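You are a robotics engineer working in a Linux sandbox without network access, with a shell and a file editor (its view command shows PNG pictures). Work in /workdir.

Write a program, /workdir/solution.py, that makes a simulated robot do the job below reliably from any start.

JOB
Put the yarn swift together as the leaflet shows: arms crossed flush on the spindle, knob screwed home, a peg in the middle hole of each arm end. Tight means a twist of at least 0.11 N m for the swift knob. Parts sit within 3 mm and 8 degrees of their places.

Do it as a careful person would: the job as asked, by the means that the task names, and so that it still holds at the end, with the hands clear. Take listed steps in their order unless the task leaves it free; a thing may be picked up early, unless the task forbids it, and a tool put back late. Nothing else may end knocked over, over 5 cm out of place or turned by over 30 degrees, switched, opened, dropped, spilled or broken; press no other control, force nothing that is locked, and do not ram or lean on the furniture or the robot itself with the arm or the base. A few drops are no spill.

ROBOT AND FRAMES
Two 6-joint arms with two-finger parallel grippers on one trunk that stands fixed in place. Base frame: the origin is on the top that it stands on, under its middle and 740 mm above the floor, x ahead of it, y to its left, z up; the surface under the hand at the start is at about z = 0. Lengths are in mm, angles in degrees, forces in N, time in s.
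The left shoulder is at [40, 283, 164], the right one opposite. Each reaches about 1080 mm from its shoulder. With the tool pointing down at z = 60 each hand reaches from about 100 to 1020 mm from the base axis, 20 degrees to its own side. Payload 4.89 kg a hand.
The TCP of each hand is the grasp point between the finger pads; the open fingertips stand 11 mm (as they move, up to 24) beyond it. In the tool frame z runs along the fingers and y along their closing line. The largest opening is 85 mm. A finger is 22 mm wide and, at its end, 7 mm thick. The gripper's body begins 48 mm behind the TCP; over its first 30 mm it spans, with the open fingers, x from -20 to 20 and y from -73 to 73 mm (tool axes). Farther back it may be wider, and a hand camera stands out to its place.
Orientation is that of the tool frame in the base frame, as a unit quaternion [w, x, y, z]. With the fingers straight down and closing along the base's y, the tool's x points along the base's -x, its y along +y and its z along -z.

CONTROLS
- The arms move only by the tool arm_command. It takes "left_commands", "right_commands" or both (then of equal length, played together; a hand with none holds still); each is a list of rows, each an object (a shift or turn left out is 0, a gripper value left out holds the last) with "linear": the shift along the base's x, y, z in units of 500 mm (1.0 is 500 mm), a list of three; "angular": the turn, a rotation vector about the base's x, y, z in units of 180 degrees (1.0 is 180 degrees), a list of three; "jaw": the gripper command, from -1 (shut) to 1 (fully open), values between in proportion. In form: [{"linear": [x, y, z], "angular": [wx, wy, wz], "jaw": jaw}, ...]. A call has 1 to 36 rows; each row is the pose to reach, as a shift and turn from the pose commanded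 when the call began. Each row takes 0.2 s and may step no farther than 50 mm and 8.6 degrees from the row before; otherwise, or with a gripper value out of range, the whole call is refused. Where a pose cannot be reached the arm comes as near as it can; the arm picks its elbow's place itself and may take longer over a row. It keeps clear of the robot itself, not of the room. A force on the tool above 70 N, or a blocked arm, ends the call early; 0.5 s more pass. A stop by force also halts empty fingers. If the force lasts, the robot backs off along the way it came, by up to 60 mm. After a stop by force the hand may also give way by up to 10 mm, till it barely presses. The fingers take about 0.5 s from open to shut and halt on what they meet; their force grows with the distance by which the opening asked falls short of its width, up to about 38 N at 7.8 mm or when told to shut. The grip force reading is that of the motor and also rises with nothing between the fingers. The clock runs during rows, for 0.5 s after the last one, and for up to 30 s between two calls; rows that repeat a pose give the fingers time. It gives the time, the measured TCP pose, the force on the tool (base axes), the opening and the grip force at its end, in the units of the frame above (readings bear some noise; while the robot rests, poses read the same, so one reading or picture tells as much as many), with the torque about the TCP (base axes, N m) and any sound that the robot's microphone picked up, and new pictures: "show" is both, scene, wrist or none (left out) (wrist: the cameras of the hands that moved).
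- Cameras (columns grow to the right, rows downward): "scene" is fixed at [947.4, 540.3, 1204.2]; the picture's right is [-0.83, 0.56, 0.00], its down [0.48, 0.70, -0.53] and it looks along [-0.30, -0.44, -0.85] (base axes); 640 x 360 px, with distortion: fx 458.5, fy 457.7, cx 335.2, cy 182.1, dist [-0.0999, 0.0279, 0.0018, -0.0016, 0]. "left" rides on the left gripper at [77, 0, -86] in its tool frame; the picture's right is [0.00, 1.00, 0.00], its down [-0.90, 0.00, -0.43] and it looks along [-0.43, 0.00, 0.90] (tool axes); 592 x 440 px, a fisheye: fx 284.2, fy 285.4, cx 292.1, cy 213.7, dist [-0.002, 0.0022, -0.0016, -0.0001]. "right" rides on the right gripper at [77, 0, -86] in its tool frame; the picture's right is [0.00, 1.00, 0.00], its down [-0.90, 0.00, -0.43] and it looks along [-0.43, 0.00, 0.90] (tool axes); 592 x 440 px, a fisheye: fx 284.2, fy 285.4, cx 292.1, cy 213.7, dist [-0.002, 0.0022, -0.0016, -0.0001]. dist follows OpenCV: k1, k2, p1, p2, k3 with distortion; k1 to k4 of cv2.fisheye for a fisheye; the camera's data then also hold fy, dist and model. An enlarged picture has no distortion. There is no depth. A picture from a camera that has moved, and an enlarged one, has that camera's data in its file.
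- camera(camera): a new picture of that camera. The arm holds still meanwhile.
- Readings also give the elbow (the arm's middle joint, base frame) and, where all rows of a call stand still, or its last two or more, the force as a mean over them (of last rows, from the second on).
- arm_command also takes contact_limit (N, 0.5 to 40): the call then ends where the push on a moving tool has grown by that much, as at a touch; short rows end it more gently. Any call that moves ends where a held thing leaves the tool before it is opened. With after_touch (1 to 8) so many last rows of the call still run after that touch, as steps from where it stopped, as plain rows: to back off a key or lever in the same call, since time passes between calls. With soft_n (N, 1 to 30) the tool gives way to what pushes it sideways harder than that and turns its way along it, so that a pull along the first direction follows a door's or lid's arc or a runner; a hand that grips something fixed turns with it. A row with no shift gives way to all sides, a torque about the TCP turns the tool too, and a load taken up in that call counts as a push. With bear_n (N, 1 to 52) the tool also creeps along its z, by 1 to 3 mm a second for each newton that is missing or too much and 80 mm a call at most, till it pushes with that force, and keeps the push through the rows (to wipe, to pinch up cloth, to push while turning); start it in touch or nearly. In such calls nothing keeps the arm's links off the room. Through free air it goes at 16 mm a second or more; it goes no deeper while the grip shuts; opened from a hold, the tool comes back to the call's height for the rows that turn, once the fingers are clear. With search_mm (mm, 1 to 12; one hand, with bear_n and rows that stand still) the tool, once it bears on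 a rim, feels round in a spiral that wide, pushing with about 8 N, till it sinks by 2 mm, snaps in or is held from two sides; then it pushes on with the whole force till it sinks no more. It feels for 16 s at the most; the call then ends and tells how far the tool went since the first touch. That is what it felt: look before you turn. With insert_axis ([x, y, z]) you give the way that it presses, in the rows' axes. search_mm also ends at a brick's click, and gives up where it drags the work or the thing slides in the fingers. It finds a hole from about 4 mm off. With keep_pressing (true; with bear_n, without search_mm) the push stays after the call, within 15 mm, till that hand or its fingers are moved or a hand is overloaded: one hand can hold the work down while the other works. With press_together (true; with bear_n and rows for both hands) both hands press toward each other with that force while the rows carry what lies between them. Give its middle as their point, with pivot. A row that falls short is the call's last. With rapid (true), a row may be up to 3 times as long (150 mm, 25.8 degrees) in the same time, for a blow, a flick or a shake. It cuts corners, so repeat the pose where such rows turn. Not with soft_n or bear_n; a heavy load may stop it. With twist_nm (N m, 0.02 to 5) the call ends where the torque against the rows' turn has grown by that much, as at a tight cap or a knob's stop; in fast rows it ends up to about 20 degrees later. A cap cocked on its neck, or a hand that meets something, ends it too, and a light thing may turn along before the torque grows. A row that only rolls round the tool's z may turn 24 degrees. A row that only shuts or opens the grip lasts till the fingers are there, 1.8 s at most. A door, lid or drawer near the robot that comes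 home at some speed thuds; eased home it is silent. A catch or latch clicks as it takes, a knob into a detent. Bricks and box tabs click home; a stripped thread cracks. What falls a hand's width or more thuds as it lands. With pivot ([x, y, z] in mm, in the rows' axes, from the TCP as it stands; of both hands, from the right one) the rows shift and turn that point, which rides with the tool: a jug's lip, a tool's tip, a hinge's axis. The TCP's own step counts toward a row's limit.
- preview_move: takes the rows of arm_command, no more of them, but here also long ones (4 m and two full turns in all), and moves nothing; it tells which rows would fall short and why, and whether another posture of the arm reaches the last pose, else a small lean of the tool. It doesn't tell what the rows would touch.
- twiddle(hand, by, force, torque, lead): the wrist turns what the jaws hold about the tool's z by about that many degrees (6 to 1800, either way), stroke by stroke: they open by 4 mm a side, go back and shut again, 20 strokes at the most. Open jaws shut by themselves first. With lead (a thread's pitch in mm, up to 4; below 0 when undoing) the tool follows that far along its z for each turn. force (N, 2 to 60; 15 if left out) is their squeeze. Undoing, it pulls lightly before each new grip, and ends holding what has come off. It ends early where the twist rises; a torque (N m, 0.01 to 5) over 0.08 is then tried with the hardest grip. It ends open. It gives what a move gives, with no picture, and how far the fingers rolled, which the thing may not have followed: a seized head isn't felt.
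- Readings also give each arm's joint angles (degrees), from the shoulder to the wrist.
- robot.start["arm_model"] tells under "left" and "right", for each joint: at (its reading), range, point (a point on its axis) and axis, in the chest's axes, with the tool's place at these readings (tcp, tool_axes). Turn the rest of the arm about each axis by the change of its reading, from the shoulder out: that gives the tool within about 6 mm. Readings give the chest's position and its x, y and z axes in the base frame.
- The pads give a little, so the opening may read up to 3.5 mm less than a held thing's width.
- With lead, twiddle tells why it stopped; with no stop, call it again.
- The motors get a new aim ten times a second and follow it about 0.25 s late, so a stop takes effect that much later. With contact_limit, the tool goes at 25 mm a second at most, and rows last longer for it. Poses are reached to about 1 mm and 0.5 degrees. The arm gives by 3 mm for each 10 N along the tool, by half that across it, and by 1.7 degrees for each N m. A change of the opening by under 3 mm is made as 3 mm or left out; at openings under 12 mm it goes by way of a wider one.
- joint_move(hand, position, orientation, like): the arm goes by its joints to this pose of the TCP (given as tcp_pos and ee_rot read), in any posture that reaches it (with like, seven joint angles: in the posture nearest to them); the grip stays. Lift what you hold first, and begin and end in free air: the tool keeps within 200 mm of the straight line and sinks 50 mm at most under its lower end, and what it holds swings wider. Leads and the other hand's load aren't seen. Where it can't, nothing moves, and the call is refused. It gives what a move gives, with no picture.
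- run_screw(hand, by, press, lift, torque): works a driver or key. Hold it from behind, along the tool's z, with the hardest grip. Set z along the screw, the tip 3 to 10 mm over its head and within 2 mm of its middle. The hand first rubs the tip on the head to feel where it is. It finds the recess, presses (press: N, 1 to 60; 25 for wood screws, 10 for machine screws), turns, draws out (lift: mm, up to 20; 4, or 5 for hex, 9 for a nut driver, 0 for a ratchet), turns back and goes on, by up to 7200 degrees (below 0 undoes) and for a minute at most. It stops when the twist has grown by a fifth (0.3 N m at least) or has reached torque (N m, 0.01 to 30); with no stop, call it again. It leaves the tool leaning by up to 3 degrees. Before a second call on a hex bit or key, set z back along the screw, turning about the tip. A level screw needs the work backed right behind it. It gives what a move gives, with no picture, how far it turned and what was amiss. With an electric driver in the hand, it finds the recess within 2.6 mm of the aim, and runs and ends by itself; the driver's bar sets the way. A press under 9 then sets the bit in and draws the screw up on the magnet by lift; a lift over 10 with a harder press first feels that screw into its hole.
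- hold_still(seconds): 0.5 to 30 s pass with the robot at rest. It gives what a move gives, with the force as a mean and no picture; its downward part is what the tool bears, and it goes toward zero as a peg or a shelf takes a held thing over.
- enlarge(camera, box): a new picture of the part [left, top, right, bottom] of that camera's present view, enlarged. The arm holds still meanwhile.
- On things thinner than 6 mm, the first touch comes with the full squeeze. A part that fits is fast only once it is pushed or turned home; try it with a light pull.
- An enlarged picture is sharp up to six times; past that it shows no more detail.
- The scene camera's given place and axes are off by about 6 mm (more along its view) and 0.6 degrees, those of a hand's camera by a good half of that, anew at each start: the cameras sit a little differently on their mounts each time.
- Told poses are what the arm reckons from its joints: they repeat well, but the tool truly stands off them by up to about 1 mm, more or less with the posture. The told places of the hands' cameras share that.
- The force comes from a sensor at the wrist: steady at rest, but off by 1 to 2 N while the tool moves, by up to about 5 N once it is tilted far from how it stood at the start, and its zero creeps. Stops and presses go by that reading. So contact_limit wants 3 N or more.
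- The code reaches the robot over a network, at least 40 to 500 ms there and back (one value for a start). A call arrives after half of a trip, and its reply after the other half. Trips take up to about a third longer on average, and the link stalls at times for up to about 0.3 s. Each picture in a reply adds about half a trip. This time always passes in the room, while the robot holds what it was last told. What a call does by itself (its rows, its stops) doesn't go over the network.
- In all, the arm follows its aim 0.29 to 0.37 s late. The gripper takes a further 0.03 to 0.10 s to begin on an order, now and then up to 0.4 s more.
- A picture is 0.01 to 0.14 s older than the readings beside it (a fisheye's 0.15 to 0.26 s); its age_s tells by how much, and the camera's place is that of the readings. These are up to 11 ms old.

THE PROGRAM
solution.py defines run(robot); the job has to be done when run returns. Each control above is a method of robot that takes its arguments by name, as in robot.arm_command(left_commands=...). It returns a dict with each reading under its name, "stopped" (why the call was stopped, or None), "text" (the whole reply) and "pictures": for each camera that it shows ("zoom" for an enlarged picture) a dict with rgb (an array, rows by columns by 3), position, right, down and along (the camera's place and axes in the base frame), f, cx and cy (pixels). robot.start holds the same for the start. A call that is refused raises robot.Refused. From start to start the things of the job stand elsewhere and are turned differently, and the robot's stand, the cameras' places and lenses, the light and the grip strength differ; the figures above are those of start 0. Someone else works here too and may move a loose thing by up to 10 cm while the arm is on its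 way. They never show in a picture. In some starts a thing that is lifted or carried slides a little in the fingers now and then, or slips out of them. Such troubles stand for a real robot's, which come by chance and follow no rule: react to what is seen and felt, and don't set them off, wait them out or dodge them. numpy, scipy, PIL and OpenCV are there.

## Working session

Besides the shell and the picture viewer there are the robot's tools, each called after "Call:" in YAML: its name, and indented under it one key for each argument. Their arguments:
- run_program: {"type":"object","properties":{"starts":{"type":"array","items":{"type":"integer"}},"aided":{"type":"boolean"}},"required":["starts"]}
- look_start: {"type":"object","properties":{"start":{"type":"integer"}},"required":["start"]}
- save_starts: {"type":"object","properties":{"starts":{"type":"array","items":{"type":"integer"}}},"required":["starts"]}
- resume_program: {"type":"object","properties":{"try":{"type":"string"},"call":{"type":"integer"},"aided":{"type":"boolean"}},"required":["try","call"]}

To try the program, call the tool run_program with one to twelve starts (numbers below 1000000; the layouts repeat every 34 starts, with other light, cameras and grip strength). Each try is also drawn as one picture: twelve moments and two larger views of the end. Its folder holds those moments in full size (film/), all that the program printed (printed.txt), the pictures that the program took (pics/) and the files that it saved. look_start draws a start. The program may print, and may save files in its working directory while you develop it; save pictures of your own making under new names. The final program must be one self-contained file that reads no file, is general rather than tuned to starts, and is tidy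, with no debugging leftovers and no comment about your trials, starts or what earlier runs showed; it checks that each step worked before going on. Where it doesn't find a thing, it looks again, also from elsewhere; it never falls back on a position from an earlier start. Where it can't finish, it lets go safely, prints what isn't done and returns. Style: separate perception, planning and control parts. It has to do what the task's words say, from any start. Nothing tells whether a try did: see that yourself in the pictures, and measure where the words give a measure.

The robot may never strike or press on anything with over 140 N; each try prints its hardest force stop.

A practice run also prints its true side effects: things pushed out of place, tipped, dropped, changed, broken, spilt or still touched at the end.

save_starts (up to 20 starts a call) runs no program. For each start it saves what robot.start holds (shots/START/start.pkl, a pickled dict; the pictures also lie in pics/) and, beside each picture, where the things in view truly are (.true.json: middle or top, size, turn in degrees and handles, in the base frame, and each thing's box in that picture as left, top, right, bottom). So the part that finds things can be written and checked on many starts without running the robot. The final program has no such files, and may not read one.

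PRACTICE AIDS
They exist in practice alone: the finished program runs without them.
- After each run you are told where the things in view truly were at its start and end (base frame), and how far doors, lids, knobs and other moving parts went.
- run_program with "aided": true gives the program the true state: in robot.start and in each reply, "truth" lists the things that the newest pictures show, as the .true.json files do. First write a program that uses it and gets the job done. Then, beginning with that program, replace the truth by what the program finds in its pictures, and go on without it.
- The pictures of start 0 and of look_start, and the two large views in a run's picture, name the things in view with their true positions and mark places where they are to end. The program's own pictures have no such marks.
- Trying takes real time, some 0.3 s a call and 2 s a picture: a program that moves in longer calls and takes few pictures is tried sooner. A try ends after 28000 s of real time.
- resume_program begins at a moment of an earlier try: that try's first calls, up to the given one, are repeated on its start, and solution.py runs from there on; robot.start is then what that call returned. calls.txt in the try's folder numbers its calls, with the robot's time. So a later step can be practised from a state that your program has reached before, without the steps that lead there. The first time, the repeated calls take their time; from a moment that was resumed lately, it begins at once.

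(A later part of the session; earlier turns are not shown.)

```bash
cd /workdir && cat src/a_model.py
```

```text
"""Put a yarn swift together: pale arm, dark arm, knob, four pegs.

The file has four parts: models of the things, perception, planning and control.
Lengths are in mm, angles in degrees, forces in N. A pose is a 4 x 4 matrix; a
step is a shift followed by a rotation vector.
"""
from collections import namedtuple
from functools import cached_property, lru_cache, partial
from itertools import product

import cv2
import numpy as np
from numpy.linalg import inv, norm
from scipy.ndimage import map_coordinates
from scipy.optimize import least_squares
from scipy.spatial.transform import Rotation
from scipy.stats import siegelslopes


class Setback(Exception):
    """Something did not go as planned; the step has to be looked at anew."""


# ======================================================================================
# Models: geometry and the shapes of the things
# ======================================================================================

AXES = np.eye(3)
AHEAD, LEFT, UP = AXES
TOOL_DOWN = np.diag([-1.0, 1.0, -1.0])
PALE, BROWN, RED, METAL = range(4)

SPINDLE_TOP = 62.0
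ARM_SEAT = 41.0          # height of the middle of an arm on the stand
KNOB_START = 59.0        # height of the knob's foot where the thread takes it
KNOB_HOME = 51.5
THREAD_PITCH = 1.25
HOLE_PLACES = (105.0, 135.0, 165.0)
PIN_LENGTH = 12.0
BOARD_TOP = 18.0


def unit(vectors):
    return vectors / np.maximum(norm(vectors, axis=-1, keepdims=True), 1e-9)


def dot(first, second):
    return np.sum(first * second, axis=-1)


def wrapped(angle, period=360.0):
    return (angle + period / 2) % period - period / 2


def turn(vector):
    return cv2.Rodrigues(np.radians(np.asarray(vector, float)))[0]


def turn_vector(rotation):
    return Rotation.from_matrix(rotation).as_rotvec(degrees=True)


def angle_between(first, second):
    return np.degrees(np.arctan2(norm(np.cross(first, second)), np.dot(first, second)))


def swing(start, end):
    """The shortest rotation vector that takes one direction to another."""
    axis = np.cross(start, end)
    if norm(axis) < 1e-6:
        axis = np.cross(start, AXES[np.argmin(np.abs(start))])
    return unit(axis) * angle_between(start, end)


def pose(position=(0, 0, 0), rotation=AXES):
    frame = np.eye(4)
    frame[:3, :3], frame[:3, 3] = rotation, position
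    return frame


def spin(angle):
    return pose(rotation=turn(UP * angle))


def carry(frame, points):
    return np.asarray(points, float) @ frame[:3, :3].T + frame[:3, 3]


def shifted(frame, shift):
    return pose(shift) @ frame


def motion(step, pivot):
    """The rigid motion that turns about a pivot and shifts it."""
    rotation = turn(step[3:])
    return pose(pivot + step[:3] - rotation @ pivot, rotation)


def difference(end, start):
    return np.r_[end[:3, 3] - start[:3, 3], turn_vector(end[:3, :3] @ start[:3, :3].T)]


def heading(frame):
    return np.degrees(np.arctan2(frame[1, 0], frame[0, 0]))


def circle(count):
    angles = np.arange(count) * 2 * np.pi / count
    return np.c_[np.cos(angles), np.sin(angles), np.zeros(count)]


def edge_rows(points, first, second, colour, rounding=0.0, detail=np.inf):
    """Edge samples: point, the normals of the two faces that meet there, colour, the radius
    by which the edge is rounded and the coarsest pixel at which it still shows as a crease."""
    first, second = np.broadcast_to(first, points.shape), np.broadcast_to(second, points.shape)
    return np.c_[points, first, second, np.tile([colour, rounding, detail], (len(points), 1))]


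def box_edges(centre, half, bevel, colour, rounded=False):
    rows = []
    for along, i, j in ((0, 1, 2), (1, 2, 0), (2, 0, 1)):
        reach = half[along] - bevel - 1
        run = np.outer(np.linspace(-reach, reach, max(2, int(min(reach, 6 + reach / 3)))), AXES[along])
        detail = 0.25 if along == 0 else np.inf
        for first, second in product((AXES[i], -AXES[i]), (AXES[j], -AXES[j])):
            corner = centre + run + first * half[i] + second * half[j]
            slope = unit(first + second)
            if rounded:
                rows.append(edge_rows(corner - bevel * (first + second), first, second, colour, bevel))
            else:
                rows.append(edge_rows(corner - bevel * second, first, slope, colour, detail=detail))
                rows.append(edge_rows(corner - bevel * first, slope, second, colour, detail=detail))
    return rows


def profile_normals(profile):
    run = np.diff(profile, axis=0)
    return unit(np.c_[run[:, 1], -run[:, 0]])


def ring_edges(profile, colours, centre=(0, 0, 0), rounding=0.0):
    """The circles at the inner corners of a turned (radius, height) profile."""
    normals = profile_normals(profile)
    colours = np.broadcast_to(colours, len(normals))
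    rows = []
    for (radius, height), first, second, colour in zip(profile[1:], normals, normals[1:], colours[1:]):
        out = circle(int(4 * radius) + 4)
        rows.append(edge_rows(centre + out * radius + UP * height, out * first[0] + UP * first[1],
                              out * second[0] + UP * second[1], colour, rounding))
    return rows


def flank_edges(profile, colours, eye):
    """The lines along which the flanks of a turned profile curve out of sight."""
    normals = profile_normals(profile)
    colours = np.broadcast_to(colours, len(normals))
    rows = []
    for start, end, (outward, upward), colour in zip(profile, profile[1:], normals, colours):
        if outward < 0.1:
            continue
        cosine = (start[0] - upward * (eye[2] - start[1]) / outward) / max(norm(eye[:2]), 1e-6)
        if abs(cosine) >= 1:
            continue
        count = int(norm(np.subtract(end, start)) / 1.6) + 1
        run = np.linspace(start, end, 2 * count + 1)[1::2]
        for side in (-1, 1):
            angle = np.arctan2(eye[1], eye[0]) + side * np.arccos(cosine)
            out = np.array([np.cos(angle), np.sin(angle), 0])
            points = run[:, :1] * out + run[:, 1:] * UP
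            normal, lean = out * outward + UP * upward, 0.1 * unit(eye - points)
            rows.append(edge_rows(points, normal + lean, normal - lean, colour))
    return rows


Block = namedtuple("Block", "centre half round", defaults=[False])


class Shape:
    """A solid. Its blocks, boxes or upright cylinders, enclose it roughly; a passing hand keeps
    the berth from it."""
    colours = ()
    berth = 14.0

    def __init__(self, name, blocks):
        self.name = name
        self.blocks = [Block(np.array(b.centre, float), np.array(b.half, float), b.round) for b in blocks]

    def distance(self, points):
        nearest = np.inf
        for block in self.blocks:
            offset = np.abs(points - block.centre)
            x, y, z = np.moveaxis(offset - block.half, -1, 0)
            if block.round:
                x, y = np.hypot(offset[..., 0], offset[..., 1]) - block.half[0], -np.inf
            outside = np.sqrt(np.maximum(x, 0) ** 2 + np.maximum(y, 0) ** 2 + np.maximum(z, 0) ** 2)
            nearest = np.minimum(nearest, outside + np.minimum(np.maximum(np.maximum(x, y), z), 0))
        return nearest

    def meets(self, starts, directions):
        """Which of these rays run into a block."""
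        hit = np.zeros(len(directions), bool)
        directions = np.where(np.abs(directions) < 1e-6, 1e-6, directions)
        for block in self.blocks:
            middle = (block.centre - starts) / directions
            spread = (block.half - 0.4) / np.abs(directions)
            enters, leaves = (middle - spread).max(axis=1), (middle + spread).min(axis=1)
            if block.round:
                flat, offset = directions[:, :2], (block.centre - starts)[..., :2]
                closest = dot(offset, flat) / dot(flat, flat)
                room = block.half[0] ** 2 - dot(offset, offset) + closest * dot(offset, flat)
                chord = np.sqrt(np.maximum(room, 0) / dot(flat, flat))
                enters, leaves = np.maximum(enters, closest - chord), np.minimum(leaves, closest + chord)
            hit |= leaves > np.maximum(enters, 0.5)
        return hit


class StandShape(Shape):
    colours = (PALE, BROWN)
    spindle = [(4, 33), (4, 59), (4, 61), (3, SPINDLE_TOP), (0, SPINDLE_TOP)]

    def __init__(self):
        super().__init__("stand", [Block((0, 0, 11), (110, 22, 11)), Block((0, 0, 11), (22, 110, 11)),
                                   Block((0, 0, 27), (30, 30, 5), True), Block((0, 0, 47), (4, 4, 15), True)])
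        rows = ring_edges([(27.9, 22), (27.9, 29.9), (0, 29.9)], BROWN, rounding=2.0)
        rows += ring_edges([(0, 22.2), (29.9, 22.2), (29.9, 30)], BROWN) + ring_edges(self.spindle[2:], METAL)
        for foot in self.blocks[:2]:
            edges = np.vstack(box_edges(foot.centre, foot.half, 3.0, PALE, rounded=True))
            rows.append(edges[(norm(edges[:, :2], axis=1) > 33) & (edges[:, 2] > 6)])
        self.fixed = np.vstack(rows)

    def edges(self, eye):
        return np.vstack([self.fixed] + flank_edges(self.spindle[:2], METAL, eye))

    def inside(self, points):
        return self.distance(points) < -0.9


class ArmShape(Shape):
    """An arm about its middle, x along it, the peg holes upward."""
    width = 28.0
    middle = np.zeros(3)

    def __init__(self, name, colour, notch_up):
        level = -4.5 if notch_up else 4.5
        super().__init__(name, [Block((-97.15, 0, 0), (82.85, 14, 9)), Block((97.15, 0, 0), (82.85, 14, 9)),
                                Block((0, 0, level), (14.3, 14, 4.5))])
        self.colours, self.notch_up = (colour,), notch_up
        rows = [row for block in self.blocks for row in box_edges(block.centre, block.half, 0.8, colour)]
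        rows += ring_edges([(6, 4.5), (5.4, 4.5), (4.4, 3.5), (4.4, -3.5), (5.4, -4.5), (6, -4.5)], colour, UP * level)
        for side, place in product((-1, 1), HOLE_PLACES):
            rows += ring_edges([(6, 9), (4.8, 9), (3.8, 8), (3.8, 0)], colour, AHEAD * side * place)
        self.fixed = np.vstack(rows)
        self.cloud = np.array(list(product(np.linspace(-180, 180, 49), (-14, 0, 14), (-9, 9))))

    def edges(self, eye):
        return self.fixed

    def inside(self, points):
        x, y, z = np.abs(points[..., 0]), np.abs(points[..., 1]), points[..., 2]
        notch = (x < 15.2) & (z > -0.9 if self.notch_up else z < 0.9)
        holes = (np.hypot(x, y) < 5.6) | ((z > 0) & (np.hypot(np.abs(np.abs(x - 135) - 15) - 15, y) < 5))
        return (x < 179.2) & (y < 13.9) & (np.abs(z) < 8.9) & (y + np.abs(z) < 22) & ~notch & ~holes


class TurnedShape(Shape):
    """A knob or a peg: a profile turned about z, its foot at the origin."""

    def __init__(self, name, profile, colours, blocks, grip_height, width):
        super().__init__(name, blocks)
        self.profile, self.segment_colours = np.array(profile, float), colours
        self.colours, self.middle, self.width = tuple(set(colours)), UP * grip_height, width
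        self.fixed = np.vstack(ring_edges(self.profile, colours))
        self.bore = self.profile[0, 0]
        self.outer = self.profile[np.argmin(self.profile[:, 1]):]
        heights = np.union1d(self.outer[:, 1], np.arange(0, self.outer[-1, 1], 8))
        self.cloud = np.vstack([circle(12) * self.radius(height) + UP * height for height in heights])

    def radius(self, heights):
        return np.interp(heights, self.outer[1:-1, 1], self.outer[1:-1, 0])

    def edges(self, eye):
        return np.vstack([self.fixed] + flank_edges(self.profile, self.segment_colours, eye))

    def inside(self, points):
        radius, height = np.hypot(points[..., 0], points[..., 1]), points[..., 2]
        bore = (radius < self.bore * 1.25) & (height < 3)
        return (radius < self.radius(height) - 0.15) & (height > 0.1) & (height < self.outer[-1, 1] - 0.1) & ~bore


class LeafletShape(Shape):
    """The leaflet leans back like a tent; the origin is the middle of its front foot."""
    middle = -96 * AHEAD
    gyration = 200.0     # a push this far off its middle turns it by a radian for as long a way
    berth = 32.0

    def __init__(self):
        super().__init__("leaflet", [])

    def distance(self, points):
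        x, y, z = np.moveaxis(points, -1, 0)
        section = np.maximum(np.maximum(0.859 * x + 0.512 * z, -0.991 * (x + 193) + 0.131 * z), z - 265)
        beside = np.abs(y) - 210
        return np.hypot(np.maximum(section, 0), np.maximum(beside, 0)) + np.minimum(np.maximum(section, beside), 0)


STAND = StandShape()
PALE_ARM = ArmShape("pale arm", PALE, notch_up=True)
DARK_ARM = ArmShape("dark arm", BROWN, notch_up=False)
ARMS = (PALE_ARM, DARK_ARM)
KNOB = TurnedShape(
    "knob", [(4.3, 3), (4.3, 0.7), (5, 0), (9, 0), (9, 4.5), (16.5, 7), (16.5, 19), (12, 23), (0, 23)], [RED] * 8,
    [Block((0, 0, 2.5), (9, 9, 2.5), True), Block((0, 0, 14), (16.5, 16.5, 9), True)], 13, 33.0)
PEG = TurnedShape(
    "peg", [(0, 0), (2.8, 0), (3.6, 1), (3.6, 11.99), (8, 12), (8, 16), (7, 20), (7, 82), (9.5, 87), (9.5, 93),
            (5, 98), (0, 98)], [PALE] * 7 + [RED] * 4,
    [Block((0, 0, 6), (3.6, 3.6, 6), True), Block((0, 0, 48), (7.8, 7.8, 36), True),
     Block((0, 0, 90), (9.5, 9.5, 8), True)], 90, 19.0)
LEAFLET = LeafletShape()


class Body:
    """A shape at a pose."""

    def __init__(self, shape, frame):
        self.shape, self.pose = shape, frame

    @property
    def position(self):
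        return self.pose[:3, 3]

    @property
    def axis(self):
        return self.pose[:3, 2]

    @property
    def middle(self):
        return carry(self.pose, self.shape.middle)

    @property
    def cloud(self):
        return carry(self.pose, self.shape.cloud)

    def local(self, points):
        return (points - self.position) @ self.pose[:3, :3]

    def distance(self, points):
        return self.shape.distance(self.local(points))

    def meets(self, starts, directions):
        return self.shape.meets(self.local(starts), directions @ self.pose[:3, :3])


def fingertip(opening):
    """How far the fingertips stand beyond the TCP."""
    return np.sqrt(57.5 ** 2 - (opening / 2 - 6) ** 2) - 33.4


def gripper_shape(opening):
    """The gripper as its own camera sees it."""
    tip, inner = fingertip(opening), opening / 2
    blocks = [Block((0, 0, -75), (25, 75, 27))]
    for side in (-1, 1):
        blocks += [Block((0, side * (inner + 5), tip - 19), (12.5, 5.5, 20.5)),
                   Block((0, side * (inner + 12), tip - 28), (11, 5, 22)),
                   Block((0, side * (inner + 13), tip - 58), (21, 23, 19))]
    return Shape("gripper", blocks)


@lru_cache(maxsize=None)
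def gripper_cloud(opening):
    """Points on the fingers, their linkage, the palm and the camera, in the tool frame."""
    tip, inner = fingertip(opening), opening / 2
    knuckle = np.array([62.0, -58.0]) + np.array([7.0, -24.0]) * (opening / 85) ** 1.5
    outline = np.array([(inner, tip - 37), (inner, tip), (inner + 7, tip), (inner + 13, tip - 14),
                        (inner + 15, tip - 37), (inner + 31, tip - 46), knuckle, (50, -105)])
    points = []
    for start, end in zip(outline, outline[1:]):
        for y, z in np.linspace(start, end, int(norm(end - start) / 7) + 2)[1:]:
            half = 11 if z > tip - 40 else 16
            points += product(np.linspace(-half, half, 4), (-y, y), [z])
    points += product((-20, 0, 20), np.linspace(-inner - 12, inner + 12, 7), (-48, -63))
    points += product((-20, 20), (-inner - 8, inner + 8), [tip - 39])
    points += product(np.linspace(40, 100, 6), np.linspace(-24, 24, 5), (-76, -100, -125))
    return np.vstack([points] + [circle(20) * 42 + UP * z for z in (-78, -95, -115, -135, -160)])
```

```bash
cd /workdir && cat src/b_see.py
```

```text
# ======================================================================================
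# Perception: pictures, fitting models to them, finding things on the table
# ======================================================================================

def camera_pose(picture):
    axes = np.column_stack([picture["right"], picture["down"], picture["along"]])
    return pose(picture["position"], Rotation.from_matrix(axes).as_matrix())


def ramp(values, zero, one):
    return np.clip((values - zero) / (one - zero), 0, 1)


def sample(image, pixels):
    """The image's values at these pixels, which come as rows of points."""
    pixels = pixels.astype(np.float32)
    return cv2.remap(image, pixels[..., 0], pixels[..., 1], cv2.INTER_LINEAR, borderMode=cv2.BORDER_REPLICATE)


class View:
    """A picture with its camera's pose and the bodies that ride in front of that camera."""

    def __init__(self, picture, frame, riders=()):
        self.picture, self.pose, self.riders = picture, frame, list(riders)
        self.fisheye = picture.get("model") == "fisheye"
        self.focal = np.array([picture["f"], picture.get("fy", picture["f"])])
        self.centre = np.array([picture["cx"], picture["cy"]])
        self.size = np.array(picture["rgb"].shape[1::-1])

    @property
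    def eye(self):
        return self.pose[:3, 3]

    def bent(self, angle):
        return angle * np.polyval(np.r_[self.picture["dist"][::-1], 1], angle ** 2)

    def project(self, points):
        local = (points - self.eye) @ self.pose[:3, :3]
        if not self.fisheye:
            return self.centre + self.focal * local[..., :2] / np.maximum(local[..., 2:], 1e-3)
        angle = np.arctan2(norm(local[..., :2], axis=-1, keepdims=True), local[..., 2:])
        return self.centre + self.focal * self.bent(angle) * unit(local[..., :2])

    def rays(self, pixels):
        flat = (pixels - self.centre) / self.focal
        radius = norm(flat, axis=-1, keepdims=True)
        angle = 2 * radius - self.bent(radius) if self.fisheye else np.arctan(radius)
        return np.concatenate([unit(flat) * np.sin(angle), np.cos(angle)], axis=-1) @ self.pose[:3, :3].T

    def shows(self, pixels, margin=5):
        within = np.all((pixels > margin) & (pixels < self.size - 1 - margin), axis=-1)
        return within & (norm(pixels - self.centre, axis=-1) < 290) if self.fisheye else within

    @cached_property
    def unhidden(self):
        """The pixels that show the room and not the hand or its load."""
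        pixels = np.stack(np.meshgrid(np.arange(2, self.size[0], 4), np.arange(2, self.size[1], 4)), axis=-1)
        free = self.shows(pixels, 2).ravel()
        for body in self.riders:
            free &= ~body.meets(self.eye, self.rays(pixels).reshape(-1, 3))
        free = cv2.erode(free.reshape(pixels.shape[:2]).astype(np.float32), np.ones((3, 3)))
        return cv2.resize(free, tuple(map(int, self.size)), interpolation=cv2.INTER_NEAREST)

    @cached_property
    def likeness(self):
        """How well each pixel matches each material's colour, from 0 to 1."""
        smooth = cv2.GaussianBlur(self.picture["rgb"].astype(np.float32) / 255, (0, 0), 0.7)
        hue, saturation, value = cv2.split(cv2.cvtColor(smooth, cv2.COLOR_RGB2HSV))
        hue = (hue + 60) % 360 - 60
        lit = ramp(value, 0.05, 0.11)

        def band(hues, dull, vivid):
            return ramp(hue, hues[0], hues[1]) * ramp(hue, hues[3], hues[2]) * ramp(saturation, dull, vivid) * lit

        blue = band((178, 194, 232, 255), 0.05, 0.12)
        glare = band((15, 25, 70, 90), 0.02, 0.07) * ramp(value, 0.92, 0.97)
        pale = np.maximum(band((25, 31, 65, 80), 0.14, 0.24), glare)
        brown = band((7, 13, 26, 32), 0.2, 0.35)
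        return {PALE: pale, BROWN: brown, RED: band((-40, -22, 8, 14), 0.15, 0.3),
                "wood": np.minimum(pale + brown, 1), "green": band((85, 110, 172, 190), 0.08, 0.16),
                "blue": blue, "white": ramp(saturation, 0.26, 0.17) * ramp(value, 0.2, 0.35) * (1 - blue)}

    @cached_property
    def warm(self):
        return np.dstack([self.likeness[colour] for colour in (PALE, BROWN, RED)])

    @cached_property
    def shades(self):
        return cv2.GaussianBlur(np.sqrt(self.picture["rgb"].astype(np.float32) + 10), (0, 0), 0.9)

    @cached_property
    def grain(self):
        """The slope of the shades that is just more than noise."""
        return max(0.05, 3 * float(np.median(norm(np.gradient(self.shades, axis=1), axis=2))))


# Visible edge samples: place, normal across the line of sight, pixel, pixels per mm along that
# normal, colour, and whether another colour lies behind.
Sight = namedtuple("Sight", "points normals pixels across colours outline")
Match = namedtuple("Match", "outline edges count")
RAY_STEPS = np.geomspace(0.5, 90, 18)[:, None]
REACH = 12


def body_sight(body, view, others):
    eye = body.local(view.eye)
    edges = body.shape.edges(eye)
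    edges = edges[view.shows(view.project(carry(body.pose, edges[:, :3])))]
    first, second, rounding = edges[:, 3:6], edges[:, 6:9], edges[:, 10]
    rays = unit(eye - edges[:, :3])
    facing, bend = (dot(first, rays), dot(second, rays)), dot(first, second)
    resolved = norm(eye - edges[:, :3], axis=1) / view.focal[0] < edges[:, 11]
    contour = facing[0] * facing[1] < 0
    keep = contour | ((np.minimum(*facing) > 0) & (rounding == 0) & (bend < 0.9) & resolved)
    normals = unit(np.cross(np.cross(first, second), rays))
    normals *= np.where(dot(normals, first + second) < 0, -1, 1)[:, None]
    points = edges[:, :3] + rounding[:, None] * normals
    points, normals, rays, contour, colours = (a[keep] for a in (points, normals, rays, contour, edges[:, 9].astype(int)))

    hidden = body.shape.inside(points[:, None] + rays[:, None] * RAY_STEPS).any(axis=1)
    backed = body.shape.inside((points + 1.5 * normals)[:, None] - rays[:, None] * RAY_STEPS).any(axis=1)
    outline = contour & (colours != METAL) & ~(backed & ((colours != BROWN) | (body.shape is not STAND)))
    points, normals, rays = carry(body.pose, points), normals @ body.pose[:3, :3].T, rays @ body.pose[:3, :3].T
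    for other in others:
        hidden |= other.meets(points, rays)
        if other.shape.colours:
            outline &= ~(np.isin(colours, other.shape.colours) & other.meets(points + 1.5 * normals, -rays))
    pixels = view.project(points)
    across = (view.project(points + 0.1 * normals) - pixels) * 10
    return Sight(*(a[~hidden] for a in (points, normals, pixels, across, colours, outline)))


def sight(bodies, view, around):
    everything = list(dict.fromkeys([*bodies, *around, *view.riders]))
    parts = [body_sight(body, view, [other for other in everything if other is not body]) for body in bodies]
    return Sight(*map(np.concatenate, zip(*parts)))


def best_peaks(response, floor, ceiling):
    """For each row of responses: the offset of its best peak from the middle, and whether it has one."""
    inner = response[:, 1:-1]
    offsets = np.arange(inner.shape[1]) - inner.shape[1] // 2
    peaks = (inner > response[:, :-2]) & (inner >= response[:, 2:]) & (inner > floor)
    merit = peaks * np.minimum(inner, ceiling) * np.exp(-1.5 * (offsets / offsets[-1]) ** 2)
    best, rows = merit.argmax(axis=1), np.arange(len(merit))
    before, top, after = (response[rows, best + k] for k in range(3))
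    return offsets[best] + 0.5 * (after - before) / np.maximum(2 * top - before - after, 1e-6), peaks.any(axis=1)


def own_colour(view, seen, offsets):
    """How much the picture looks like each sample's colour at a row of pixel offsets from it."""
    own = np.minimum(seen.colours, RED)[:, None, None]
    return np.take_along_axis(sample(view.warm, seen.pixels[:, None] + offsets), own, axis=2)[..., 0]


def outline_offsets(view, seen, window):
    """How far outside each outline sample the body's colour ends (mm), and where it does so."""
    pitch = np.maximum(window / REACH, 0.4 / norm(seen.across, axis=1))
    line = np.arange(-REACH - 5, REACH + 6)[:, None] * (seen.across * pitch[:, None])[:, None]
    fall = np.array([[1, 2, 3, 3, 0, -3, -3, -2, -1]], np.float32) / 9
    offsets, found = best_peaks(cv2.filter2D(own_colour(view, seen, line), -1, fall)[:, 4:-4], 0.3, 0.7)
    return offsets * pitch, found & seen.outline


def colour_ends(view, seen):
    """At which samples the body's colour lies just within the outline and not just beyond it."""
    scale = norm(seen.across, axis=1, keepdims=True)
    offsets = scale * [-1.0, -0.4, 0.6, 1.2, 1.8] + [-1.5, -0.5, 1.5, 3.0, 4.0]
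    likeness = own_colour(view, seen, offsets[..., None] * unit(seen.across)[:, None])
    return likeness[:, :2].max(axis=1) - likeness[:, 2:].min(axis=1) > 0.4


def shade_lines(view, pixels, across, offsets):
    """The shades at these pixel offsets across an edge, averaged along it."""
    normal = unit(across)[:, None]
    line, tangent = pixels[:, None] + normal * offsets[..., None], normal[..., ::-1] * [1, -1]
    return sum(sample(view.shades, line + tangent * slide) for slide in (-2, 0, 2)) / 3


def edge_offsets(view, seen, window):
    """How far from each edge sample the picture has an edge (mm), and where it has one."""
    scale = norm(seen.across, axis=1)
    pitch = np.maximum(window * scale, 2.0) / REACH
    offsets = np.arange(-REACH - 1, REACH + 2) * pitch[:, None]
    slope = norm(shade_lines(view, seen.pixels, seen.across, offsets + 0.7)
                 - shade_lines(view, seen.pixels, seen.across, offsets - 0.7), axis=2) / 1.4
    offsets, found = best_peaks(slope, view.grain, 4 * view.grain)
    return offsets * pitch / scale, found


def move_all(bodies, rigid):
    for body in bodies:
        body.pose = rigid @ body.pose


def fit_step(bodies, views, around, finder, window, prior, stiffness):
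    """Move the bodies as one toward the edges found within the window."""
    pivot = bodies[0].position
    rows, gaps, spreads = [], [], []
    for view in views:
        seen = sight(bodies, view, around)
        if len(seen.points):
            offsets, found = finder(view, seen, window)
            rows.append(np.c_[seen.normals, np.radians(np.cross(seen.points - pivot, seen.normals))][found])
            gaps.append(offsets[found])
            spreads.append(np.maximum(window / 4, 0.6 / norm(seen.across[found], axis=1)))
    if sum(map(len, gaps)) < 8:
        return
    rows, gaps, spreads = map(np.concatenate, (rows, gaps, spreads))
    strayed = difference(bodies[0].pose, prior)
    step, trust = np.zeros(6), min(1.0, 20 / len(gaps))
    for softness in (3, 2, 1.4, 1, 1):
        weights = trust / np.maximum(spreads, 0.3) ** 2 / (1 + ((gaps - rows @ step) / (softness * spreads)) ** 2) ** 2
        weighted = rows.T * weights
        step = np.linalg.solve(weighted @ rows + stiffness, weighted @ gaps - stiffness @ strayed)
    move_all(bodies, motion(step, pivot))


def slide_along(arm, views, around, reach):
    """Shift an arm along its length to where its holes and cross edges show best."""
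    along, shifts = arm.pose[:3, 0], np.arange(-reach, reach + 0.1, 0.2)
    merit = -0.02 * np.abs(shifts)
    for view in views:
        seen = sight([arm], view, around)
        crossing = np.abs(seen.normals @ along) > 0.4
        if crossing.sum() > 8:
            pixels = view.project(seen.points[crossing] + shifts[:, None, None] * along).reshape(-1, 2)
            slope = 0
            for part in np.array_split(np.arange(len(pixels)), len(pixels) // 30000 + 1):
                pair = shade_lines(view, pixels[part], seen.across[crossing][part % crossing.sum()], np.array([-0.8, 0.8]))
                slope = np.append(slope, norm(pair[:, 1] - pair[:, 0], axis=1) / 1.6)
            merit += np.tanh(slope[1:] / (3 * view.grain)).reshape(len(shifts), -1).sum(axis=1)
    arm.pose = shifted(arm.pose, along * shifts[np.argmax(merit)])


def agreement(bodies, views, around=(), tolerance=0.4):
    """The shares of the outline and of all edges that the pictures bear out."""
    outline, edges = [[]], [[]]
    for view in views:
        seen = sight(bodies, view, around)
        if len(seen.points):
            outline.append(colour_ends(view, seen)[seen.outline])
            edges.append(edge_offsets(view, seen, tolerance)[1])
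    outline, edges = np.concatenate(outline), np.concatenate(edges)
    return Match(outline.sum() / (len(outline) + 3), edges.sum() / (len(edges) + 3), len(edges))


def fit(bodies, views, around, slack, window, axes=AXES, prior=None):
    """Fit bodies, as one rigid thing, to the pictures: first to the outline of their colours,
    then to their edges. Slack tells how far the first body may lie from its prior pose, as a
    step in the given axes; the window tells how far from its present pose it is sought."""
    prior = bodies[0].pose if prior is None else prior
    basis = np.kron(np.eye(2), axes)
    stiffness = basis @ np.diag(1.0 / np.square(slack)) @ basis.T
    reach = window
    while window > 1.2:
        fit_step(bodies, views, around, outline_offsets, window, prior, stiffness)
        window *= 0.65
    if len(bodies) == 1 and bodies[0].shape in ARMS:
        slide_along(bodies[0], views, around, max(reach, 3))
    for window in (0.9, 0.6, 0.4, 0.4):
        fit_step(bodies, views, around, edge_offsets, window, prior, stiffness)
    return agreement(bodies, views, around)


def believable(match):
    return match.count > 30 and match.outline > 0.55 and match.edges > 0.5


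def merit(match):
    return (match.edges - 0.55) * match.count + 100 * match.outline


def believable_in(views, body, around, slack, window, **options):
    """Fit one body, and leave it where it was unless the pictures bear the fit out."""
    before = body.pose
    if believable(fit([body], views, around, slack, window, **options)):
        return True
    body.pose = before
    return False


def best_guess(body, guesses, views, around, slack, window, axes=AXES):
    """Fit the body from each guessed pose and keep the fit that the pictures bear out best."""
    results = []
    for guess in guesses:
        body.pose = guess
        match = fit([body], views, around, slack, window, axes)
        results.append((merit(match), match, body.pose))
        if len(results) == 1 and believable(match) and min(match.outline, match.edges) > 0.82:
            break
    _, match, body.pose = max(results, key=lambda result: result[0])
    return believable(match)


def identify(part, views, around):
    """Find how a roughly known part lies, from two close views."""
    if part.shape in ARMS:
        fit([part], views, around, (20, 20, 15, 0.1, 5, 5), 14, part.pose[:3, :3])
        rolls = sorted(range(-180, 180, 10), key=abs)
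        guesses = [part.pose @ pose(rotation=turn(AHEAD * roll)) for roll in rolls]
        return best_guess(part, guesses, views, around, (5, 5, 5, 8, 2, 2), 3, part.pose[:3, :3])
    if part.shape is KNOB:
        leans = [0 * AHEAD, 180 * AHEAD] + [axis * tilt for tilt in (20, 44, 90, 140) for axis in circle(10)]
        guesses = [pose(part.middle, turn(lean)) @ pose(-KNOB.middle) for lean in leans]
        return best_guess(part, guesses, views, around, (10, 10, 10, 20, 20, 20), 9)
    leans = [0 * AHEAD] + [part.pose[:3, :3] @ axis * 12 for axis in circle(6)]
    guesses = [motion(np.r_[0, 0, 0, lean], part.middle) @ part.pose for lean in leans]
    return best_guess(part, guesses, views, around, (20, 20, 20, 12, 12, 12), 9)


def mount_correction(views, stand):
    """How a camera truly sits, from views of the stand: the correction to its told pose, and
    the largest disagreement that is left among the views (mm)."""
    sightings = []
    for view in views:
        seen = Body(STAND, stand.pose)
        if not believable_in([view], seen, (), (15, 15, 10, 2, 2, 5), 16):
            return None, np.inf
        sightings.append(inv(view.pose) @ seen.pose)

    def gaps(values):
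        mount, level = pose(values[:3], turn(values[3:6])), pose((*values[6:8], 0)) @ spin(values[8])
        return np.array([difference(view.pose @ mount @ seen, level) for view, seen in zip(views, sightings)])

    def misfit(values):
        return np.r_[(gaps(values) / (0.25, 0.25, 0.4, 0.3, 0.3, 0.1)).ravel(), values[:3] / 5, values[3:6] / 0.6]

    values = least_squares(misfit, np.r_[np.zeros(6), stand.position[:2], heading(stand.pose)]).x
    return pose(values[:3], turn(values[3:6])), norm(gaps(values)[:, :3], axis=1).max()


class Chart:
    """The table seen from straight above, pieced together from wide views."""
    CELL = 4.0
    GRID = np.stack(np.meshgrid(np.arange(160, 900, CELL), np.arange(-780, 780, CELL), indexing="ij"), axis=-1)

    def __init__(self, views):
        self.views = views
        top = (self.layer("blue", 0) + self.layer("green", 0) > 0.7).astype(np.uint8)
        top = cv2.morphologyEx(top, cv2.MORPH_OPEN, np.ones((5, 5))) > 0
        if top.sum() < 3000:
            raise Setback("the table top is not in sight")
        x, y = np.moveaxis(self.GRID, -1, 0)
        margins = [x - x.min()]
        for outward, along, axis in ((x, y, 0), (y, x, 1), (-y, x, 1)):
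            lines = top.sum(axis=axis) > 25
            slope, level = siegelslopes(np.where(top, outward, -np.inf).max(axis=axis)[lines], along.max(axis=axis)[lines])
            margins.append(level + slope * along - outward)
        self.inland = np.maximum(np.min(margins, axis=0), 0).astype(np.float32)

    def layer(self, colour, height):
        """How much each cell looks like this colour at this height; the floor is left out."""
        points = np.dstack([self.GRID, np.full(self.GRID.shape[:2], height)])
        total = weight = 0
        for view in self.views:
            pixels = view.project(points)
            seen = sample(view.unhidden, pixels) * view.shows(pixels)
            behind = view.eye + (points - view.eye) * view.eye[2] / (view.eye[2] - height)
            on_table = self.edge_distance(behind) > 0 if height else 1
            total, weight = total + seen * on_table * sample(view.likeness[colour], pixels), weight + seen
        return total / np.maximum(weight, 1e-3)

    def read(self, image, points):
        cells = (points[..., :2] - self.GRID[0, 0]) / self.CELL
        return map_coordinates(image, np.moveaxis(cells, -1, 0), order=1)

    def edge_distance(self, points):
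        """How far inside the table's edge these points lie; 0 beyond it."""
        return self.read(self.inland, points)

    def best_place(self, image, pattern, radius, headings):
        """The score and the pose at which a pattern fits an image best. The pattern maps points
        to the region that should be filled and the region that should be empty."""
        span = np.arange(-radius, radius + 1, self.CELL)
        patch = np.stack(np.meshgrid(span, span, [0.0], indexing="ij"), axis=-1)[:, :, 0]
        best = (-np.inf, None)
        for angle in headings:
            filled, empty = pattern(patch @ turn(UP * angle))
            kernel = (filled / filled.sum() - 0.5 * empty / empty.sum()).astype(np.float32)
            score = cv2.filter2D(image, -1, kernel, borderType=cv2.BORDER_CONSTANT)
            cell = np.unravel_index(score.argmax(), score.shape)
            if score[cell] > best[0]:
                best = (score[cell], pose((*self.GRID[cell], 0)) @ spin(angle))
        return best

    def stand(self):
        def cross(points):
            distance = STAND.distance(points + 11 * UP)
            return distance < -3, (distance > 8) & (distance < 26)

        score, frame = self.best_place(self.layer("wood", 22), cross, 140, range(0, 90, 3))
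        return frame if score > 0.62 else None

    def cross_heading(self, stand, shapes):
        """Which way the first of these arms points on the stand, up to half a turn."""
        ends = np.array(list(product(np.r_[-172:-119:8, 120:173:8], (-10, 0, 10), [0])))
        points = np.array([carry(pose(stand.position) @ spin(angle), ends) for angle in range(180)])
        scores = [self.read(self.layer(shape.colours[0], ARM_SEAT + 6), points).mean(axis=1) for shape in shapes]
        return np.argmax(sum(np.roll(score, 90 * i) for i, score in enumerate(scores)))

    def arm(self, shape):
        def bar(points):
            along, across = np.abs(points[..., 0]), np.abs(points[..., 1])
            ends = (along > 186) & (along < 204) & (across < 14)
            return (along < 176) & (across < 9), ends | ((along < 180) & (across > 24) & (across < 34))

        score, frame, top = max(
            ((*self.best_place(self.layer(shape.colours[0], top), bar, 204, range(-90, 90, 3)), top)
             for top in (18, 34, 52)), key=lambda found: found[0])
        return Body(shape, shifted(frame, UP * max(9, top - 7))) if score > 0.5 else None

    def leaflet(self):
        def foot(points):
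            x, y = points[..., 0], np.abs(points[..., 1])
            behind = (x > -15) & (x < -1)
            return behind & (y < 210), ((x > 1) & (x < 15) & (y < 210)) | (behind & (y > 214) & (y < 250))

        paper = (self.layer("white", 0) - self.layer("blue", 0)) * (self.GRID[..., 0] < 450)
        score, frame = self.best_place(paper, foot, 252, range(-36, 37, 2))
        return Body(LEAFLET, frame) if score > 0.6 else None

    def boards(self):
        green = (self.layer("green", BOARD_TOP) > 0.45).astype(np.uint8)
        green = cv2.morphologyEx(cv2.morphologyEx(green, cv2.MORPH_OPEN, np.ones((3, 3))), cv2.MORPH_CLOSE, np.ones((13, 13)))
        boards = []
        for patch in cv2.findContours(green, cv2.RETR_EXTERNAL, cv2.CHAIN_APPROX_SIMPLE)[0]:
            centre, size, angle = cv2.minAreaRect(self.GRID[patch[:, 0, 1], patch[:, 0, 0]].astype(np.float32))
            if min(size) > 60:
                block = Block(UP * BOARD_TOP / 2, np.r_[np.add(size, self.CELL), BOARD_TOP] / 2)
                boards.append(Body(Shape("board", [block]), pose((*centre, 0)) @ spin(angle)))
        return boards

    def colour_at(self, points, colours):
        """For each view, how much each row of points looks like one of these colours."""
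        return np.array([sum(sample(view.likeness[colour], view.project(points)) for colour in colours).mean(axis=1)
                         for view in self.views])

    def red_spots(self):
        """The middles of red things, found where the views agree, the plainest first."""
        depths = [cv2.distanceTransform(((view.likeness[RED] > 0.5) * view.unhidden).astype(np.uint8), cv2.DIST_L2, 5)
                  for view in self.views]
        spots = []
        for view, depth in zip(self.views, depths):
            depth = cv2.GaussianBlur(depth, (0, 0), 1)
            peaks = np.argwhere((depth == cv2.dilate(depth, np.ones((7, 7)))) & (depth > 1.2))[:, ::-1]
            for ray in view.rays(peaks):
                points = view.eye + np.outer((np.arange(4, 140, 2.0) - view.eye[2]) / min(ray[2], -1e-3), ray)
                radii = [sample(image, other.project(points)[None])[0] * norm(points - other.eye, axis=1) / other.focal[0]
                         for other, image in zip(self.views, depths)]
                merit_along = np.sqrt(np.prod(radii, axis=0)) * (self.edge_distance(points) > 0)
                if merit_along.max() > 4.5:
                    spots.append((merit_along.max(), points[merit_along > 0.9 * merit_along.max()].mean(axis=0)))
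        return [point for _, point in sorted(spots, key=lambda spot: -spot[0])]

    def red_part(self, spot):
        """The knob or the peg whose red head is at this spot, if it is either."""
        ring = np.array([circle(16) * 12.5 @ turn(swing(UP, view.eye - spot)).T + spot for view in self.views])
        if np.diagonal(self.colour_at(ring, [RED])).min() > 0.62:
            return Body(KNOB, pose(spot - KNOB.middle))
        axes = np.vstack([[UP]] + [circle(48) * np.cos(rise) + UP * np.sin(rise)
                                   for rise in np.radians([0, -12, 12, 25, 40, 55, 70, 82])])
        axes = axes[spot[2] - 90 * axes[:, 2] > -8]
        shafts = spot - axes[:, None] * np.arange(14, 78, 6.0)[:, None]
        score = self.colour_at(shafts, [PALE, RED]).mean(axis=0) + 0.15 * (axes[:, 2] == 1)
        for view in self.views:
            aside = unit(np.cross(axes, view.eye - spot))[:, None] * 14
            flanks = view.project(np.concatenate([shafts + aside, shafts - aside], axis=1))
            score -= 0.15 * sample(view.likeness[PALE], flanks).mean(axis=1)
        if score.max() > 0.5:
            return Body(PEG, pose(spot, turn(swing(UP, axes[score.argmax()]))) @ pose(-PEG.middle))
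        return None

    def red_parts(self, known):
        """The knob and the pegs that are not among the known bodies."""
        parts = []
        for spot in self.red_spots():
            taken = [body for body in known + parts if body.shape in (KNOB, PEG, LEAFLET)]
            explained = all(any(body.meets(view.eye, unit(spot - view.eye)[None])[0] for body in taken)
                            for view in self.views)
            if not explained and all(body.distance(spot) > 5 for body in taken):
                part = self.red_part(spot)
                parts += [part] if part else []
        return parts
```

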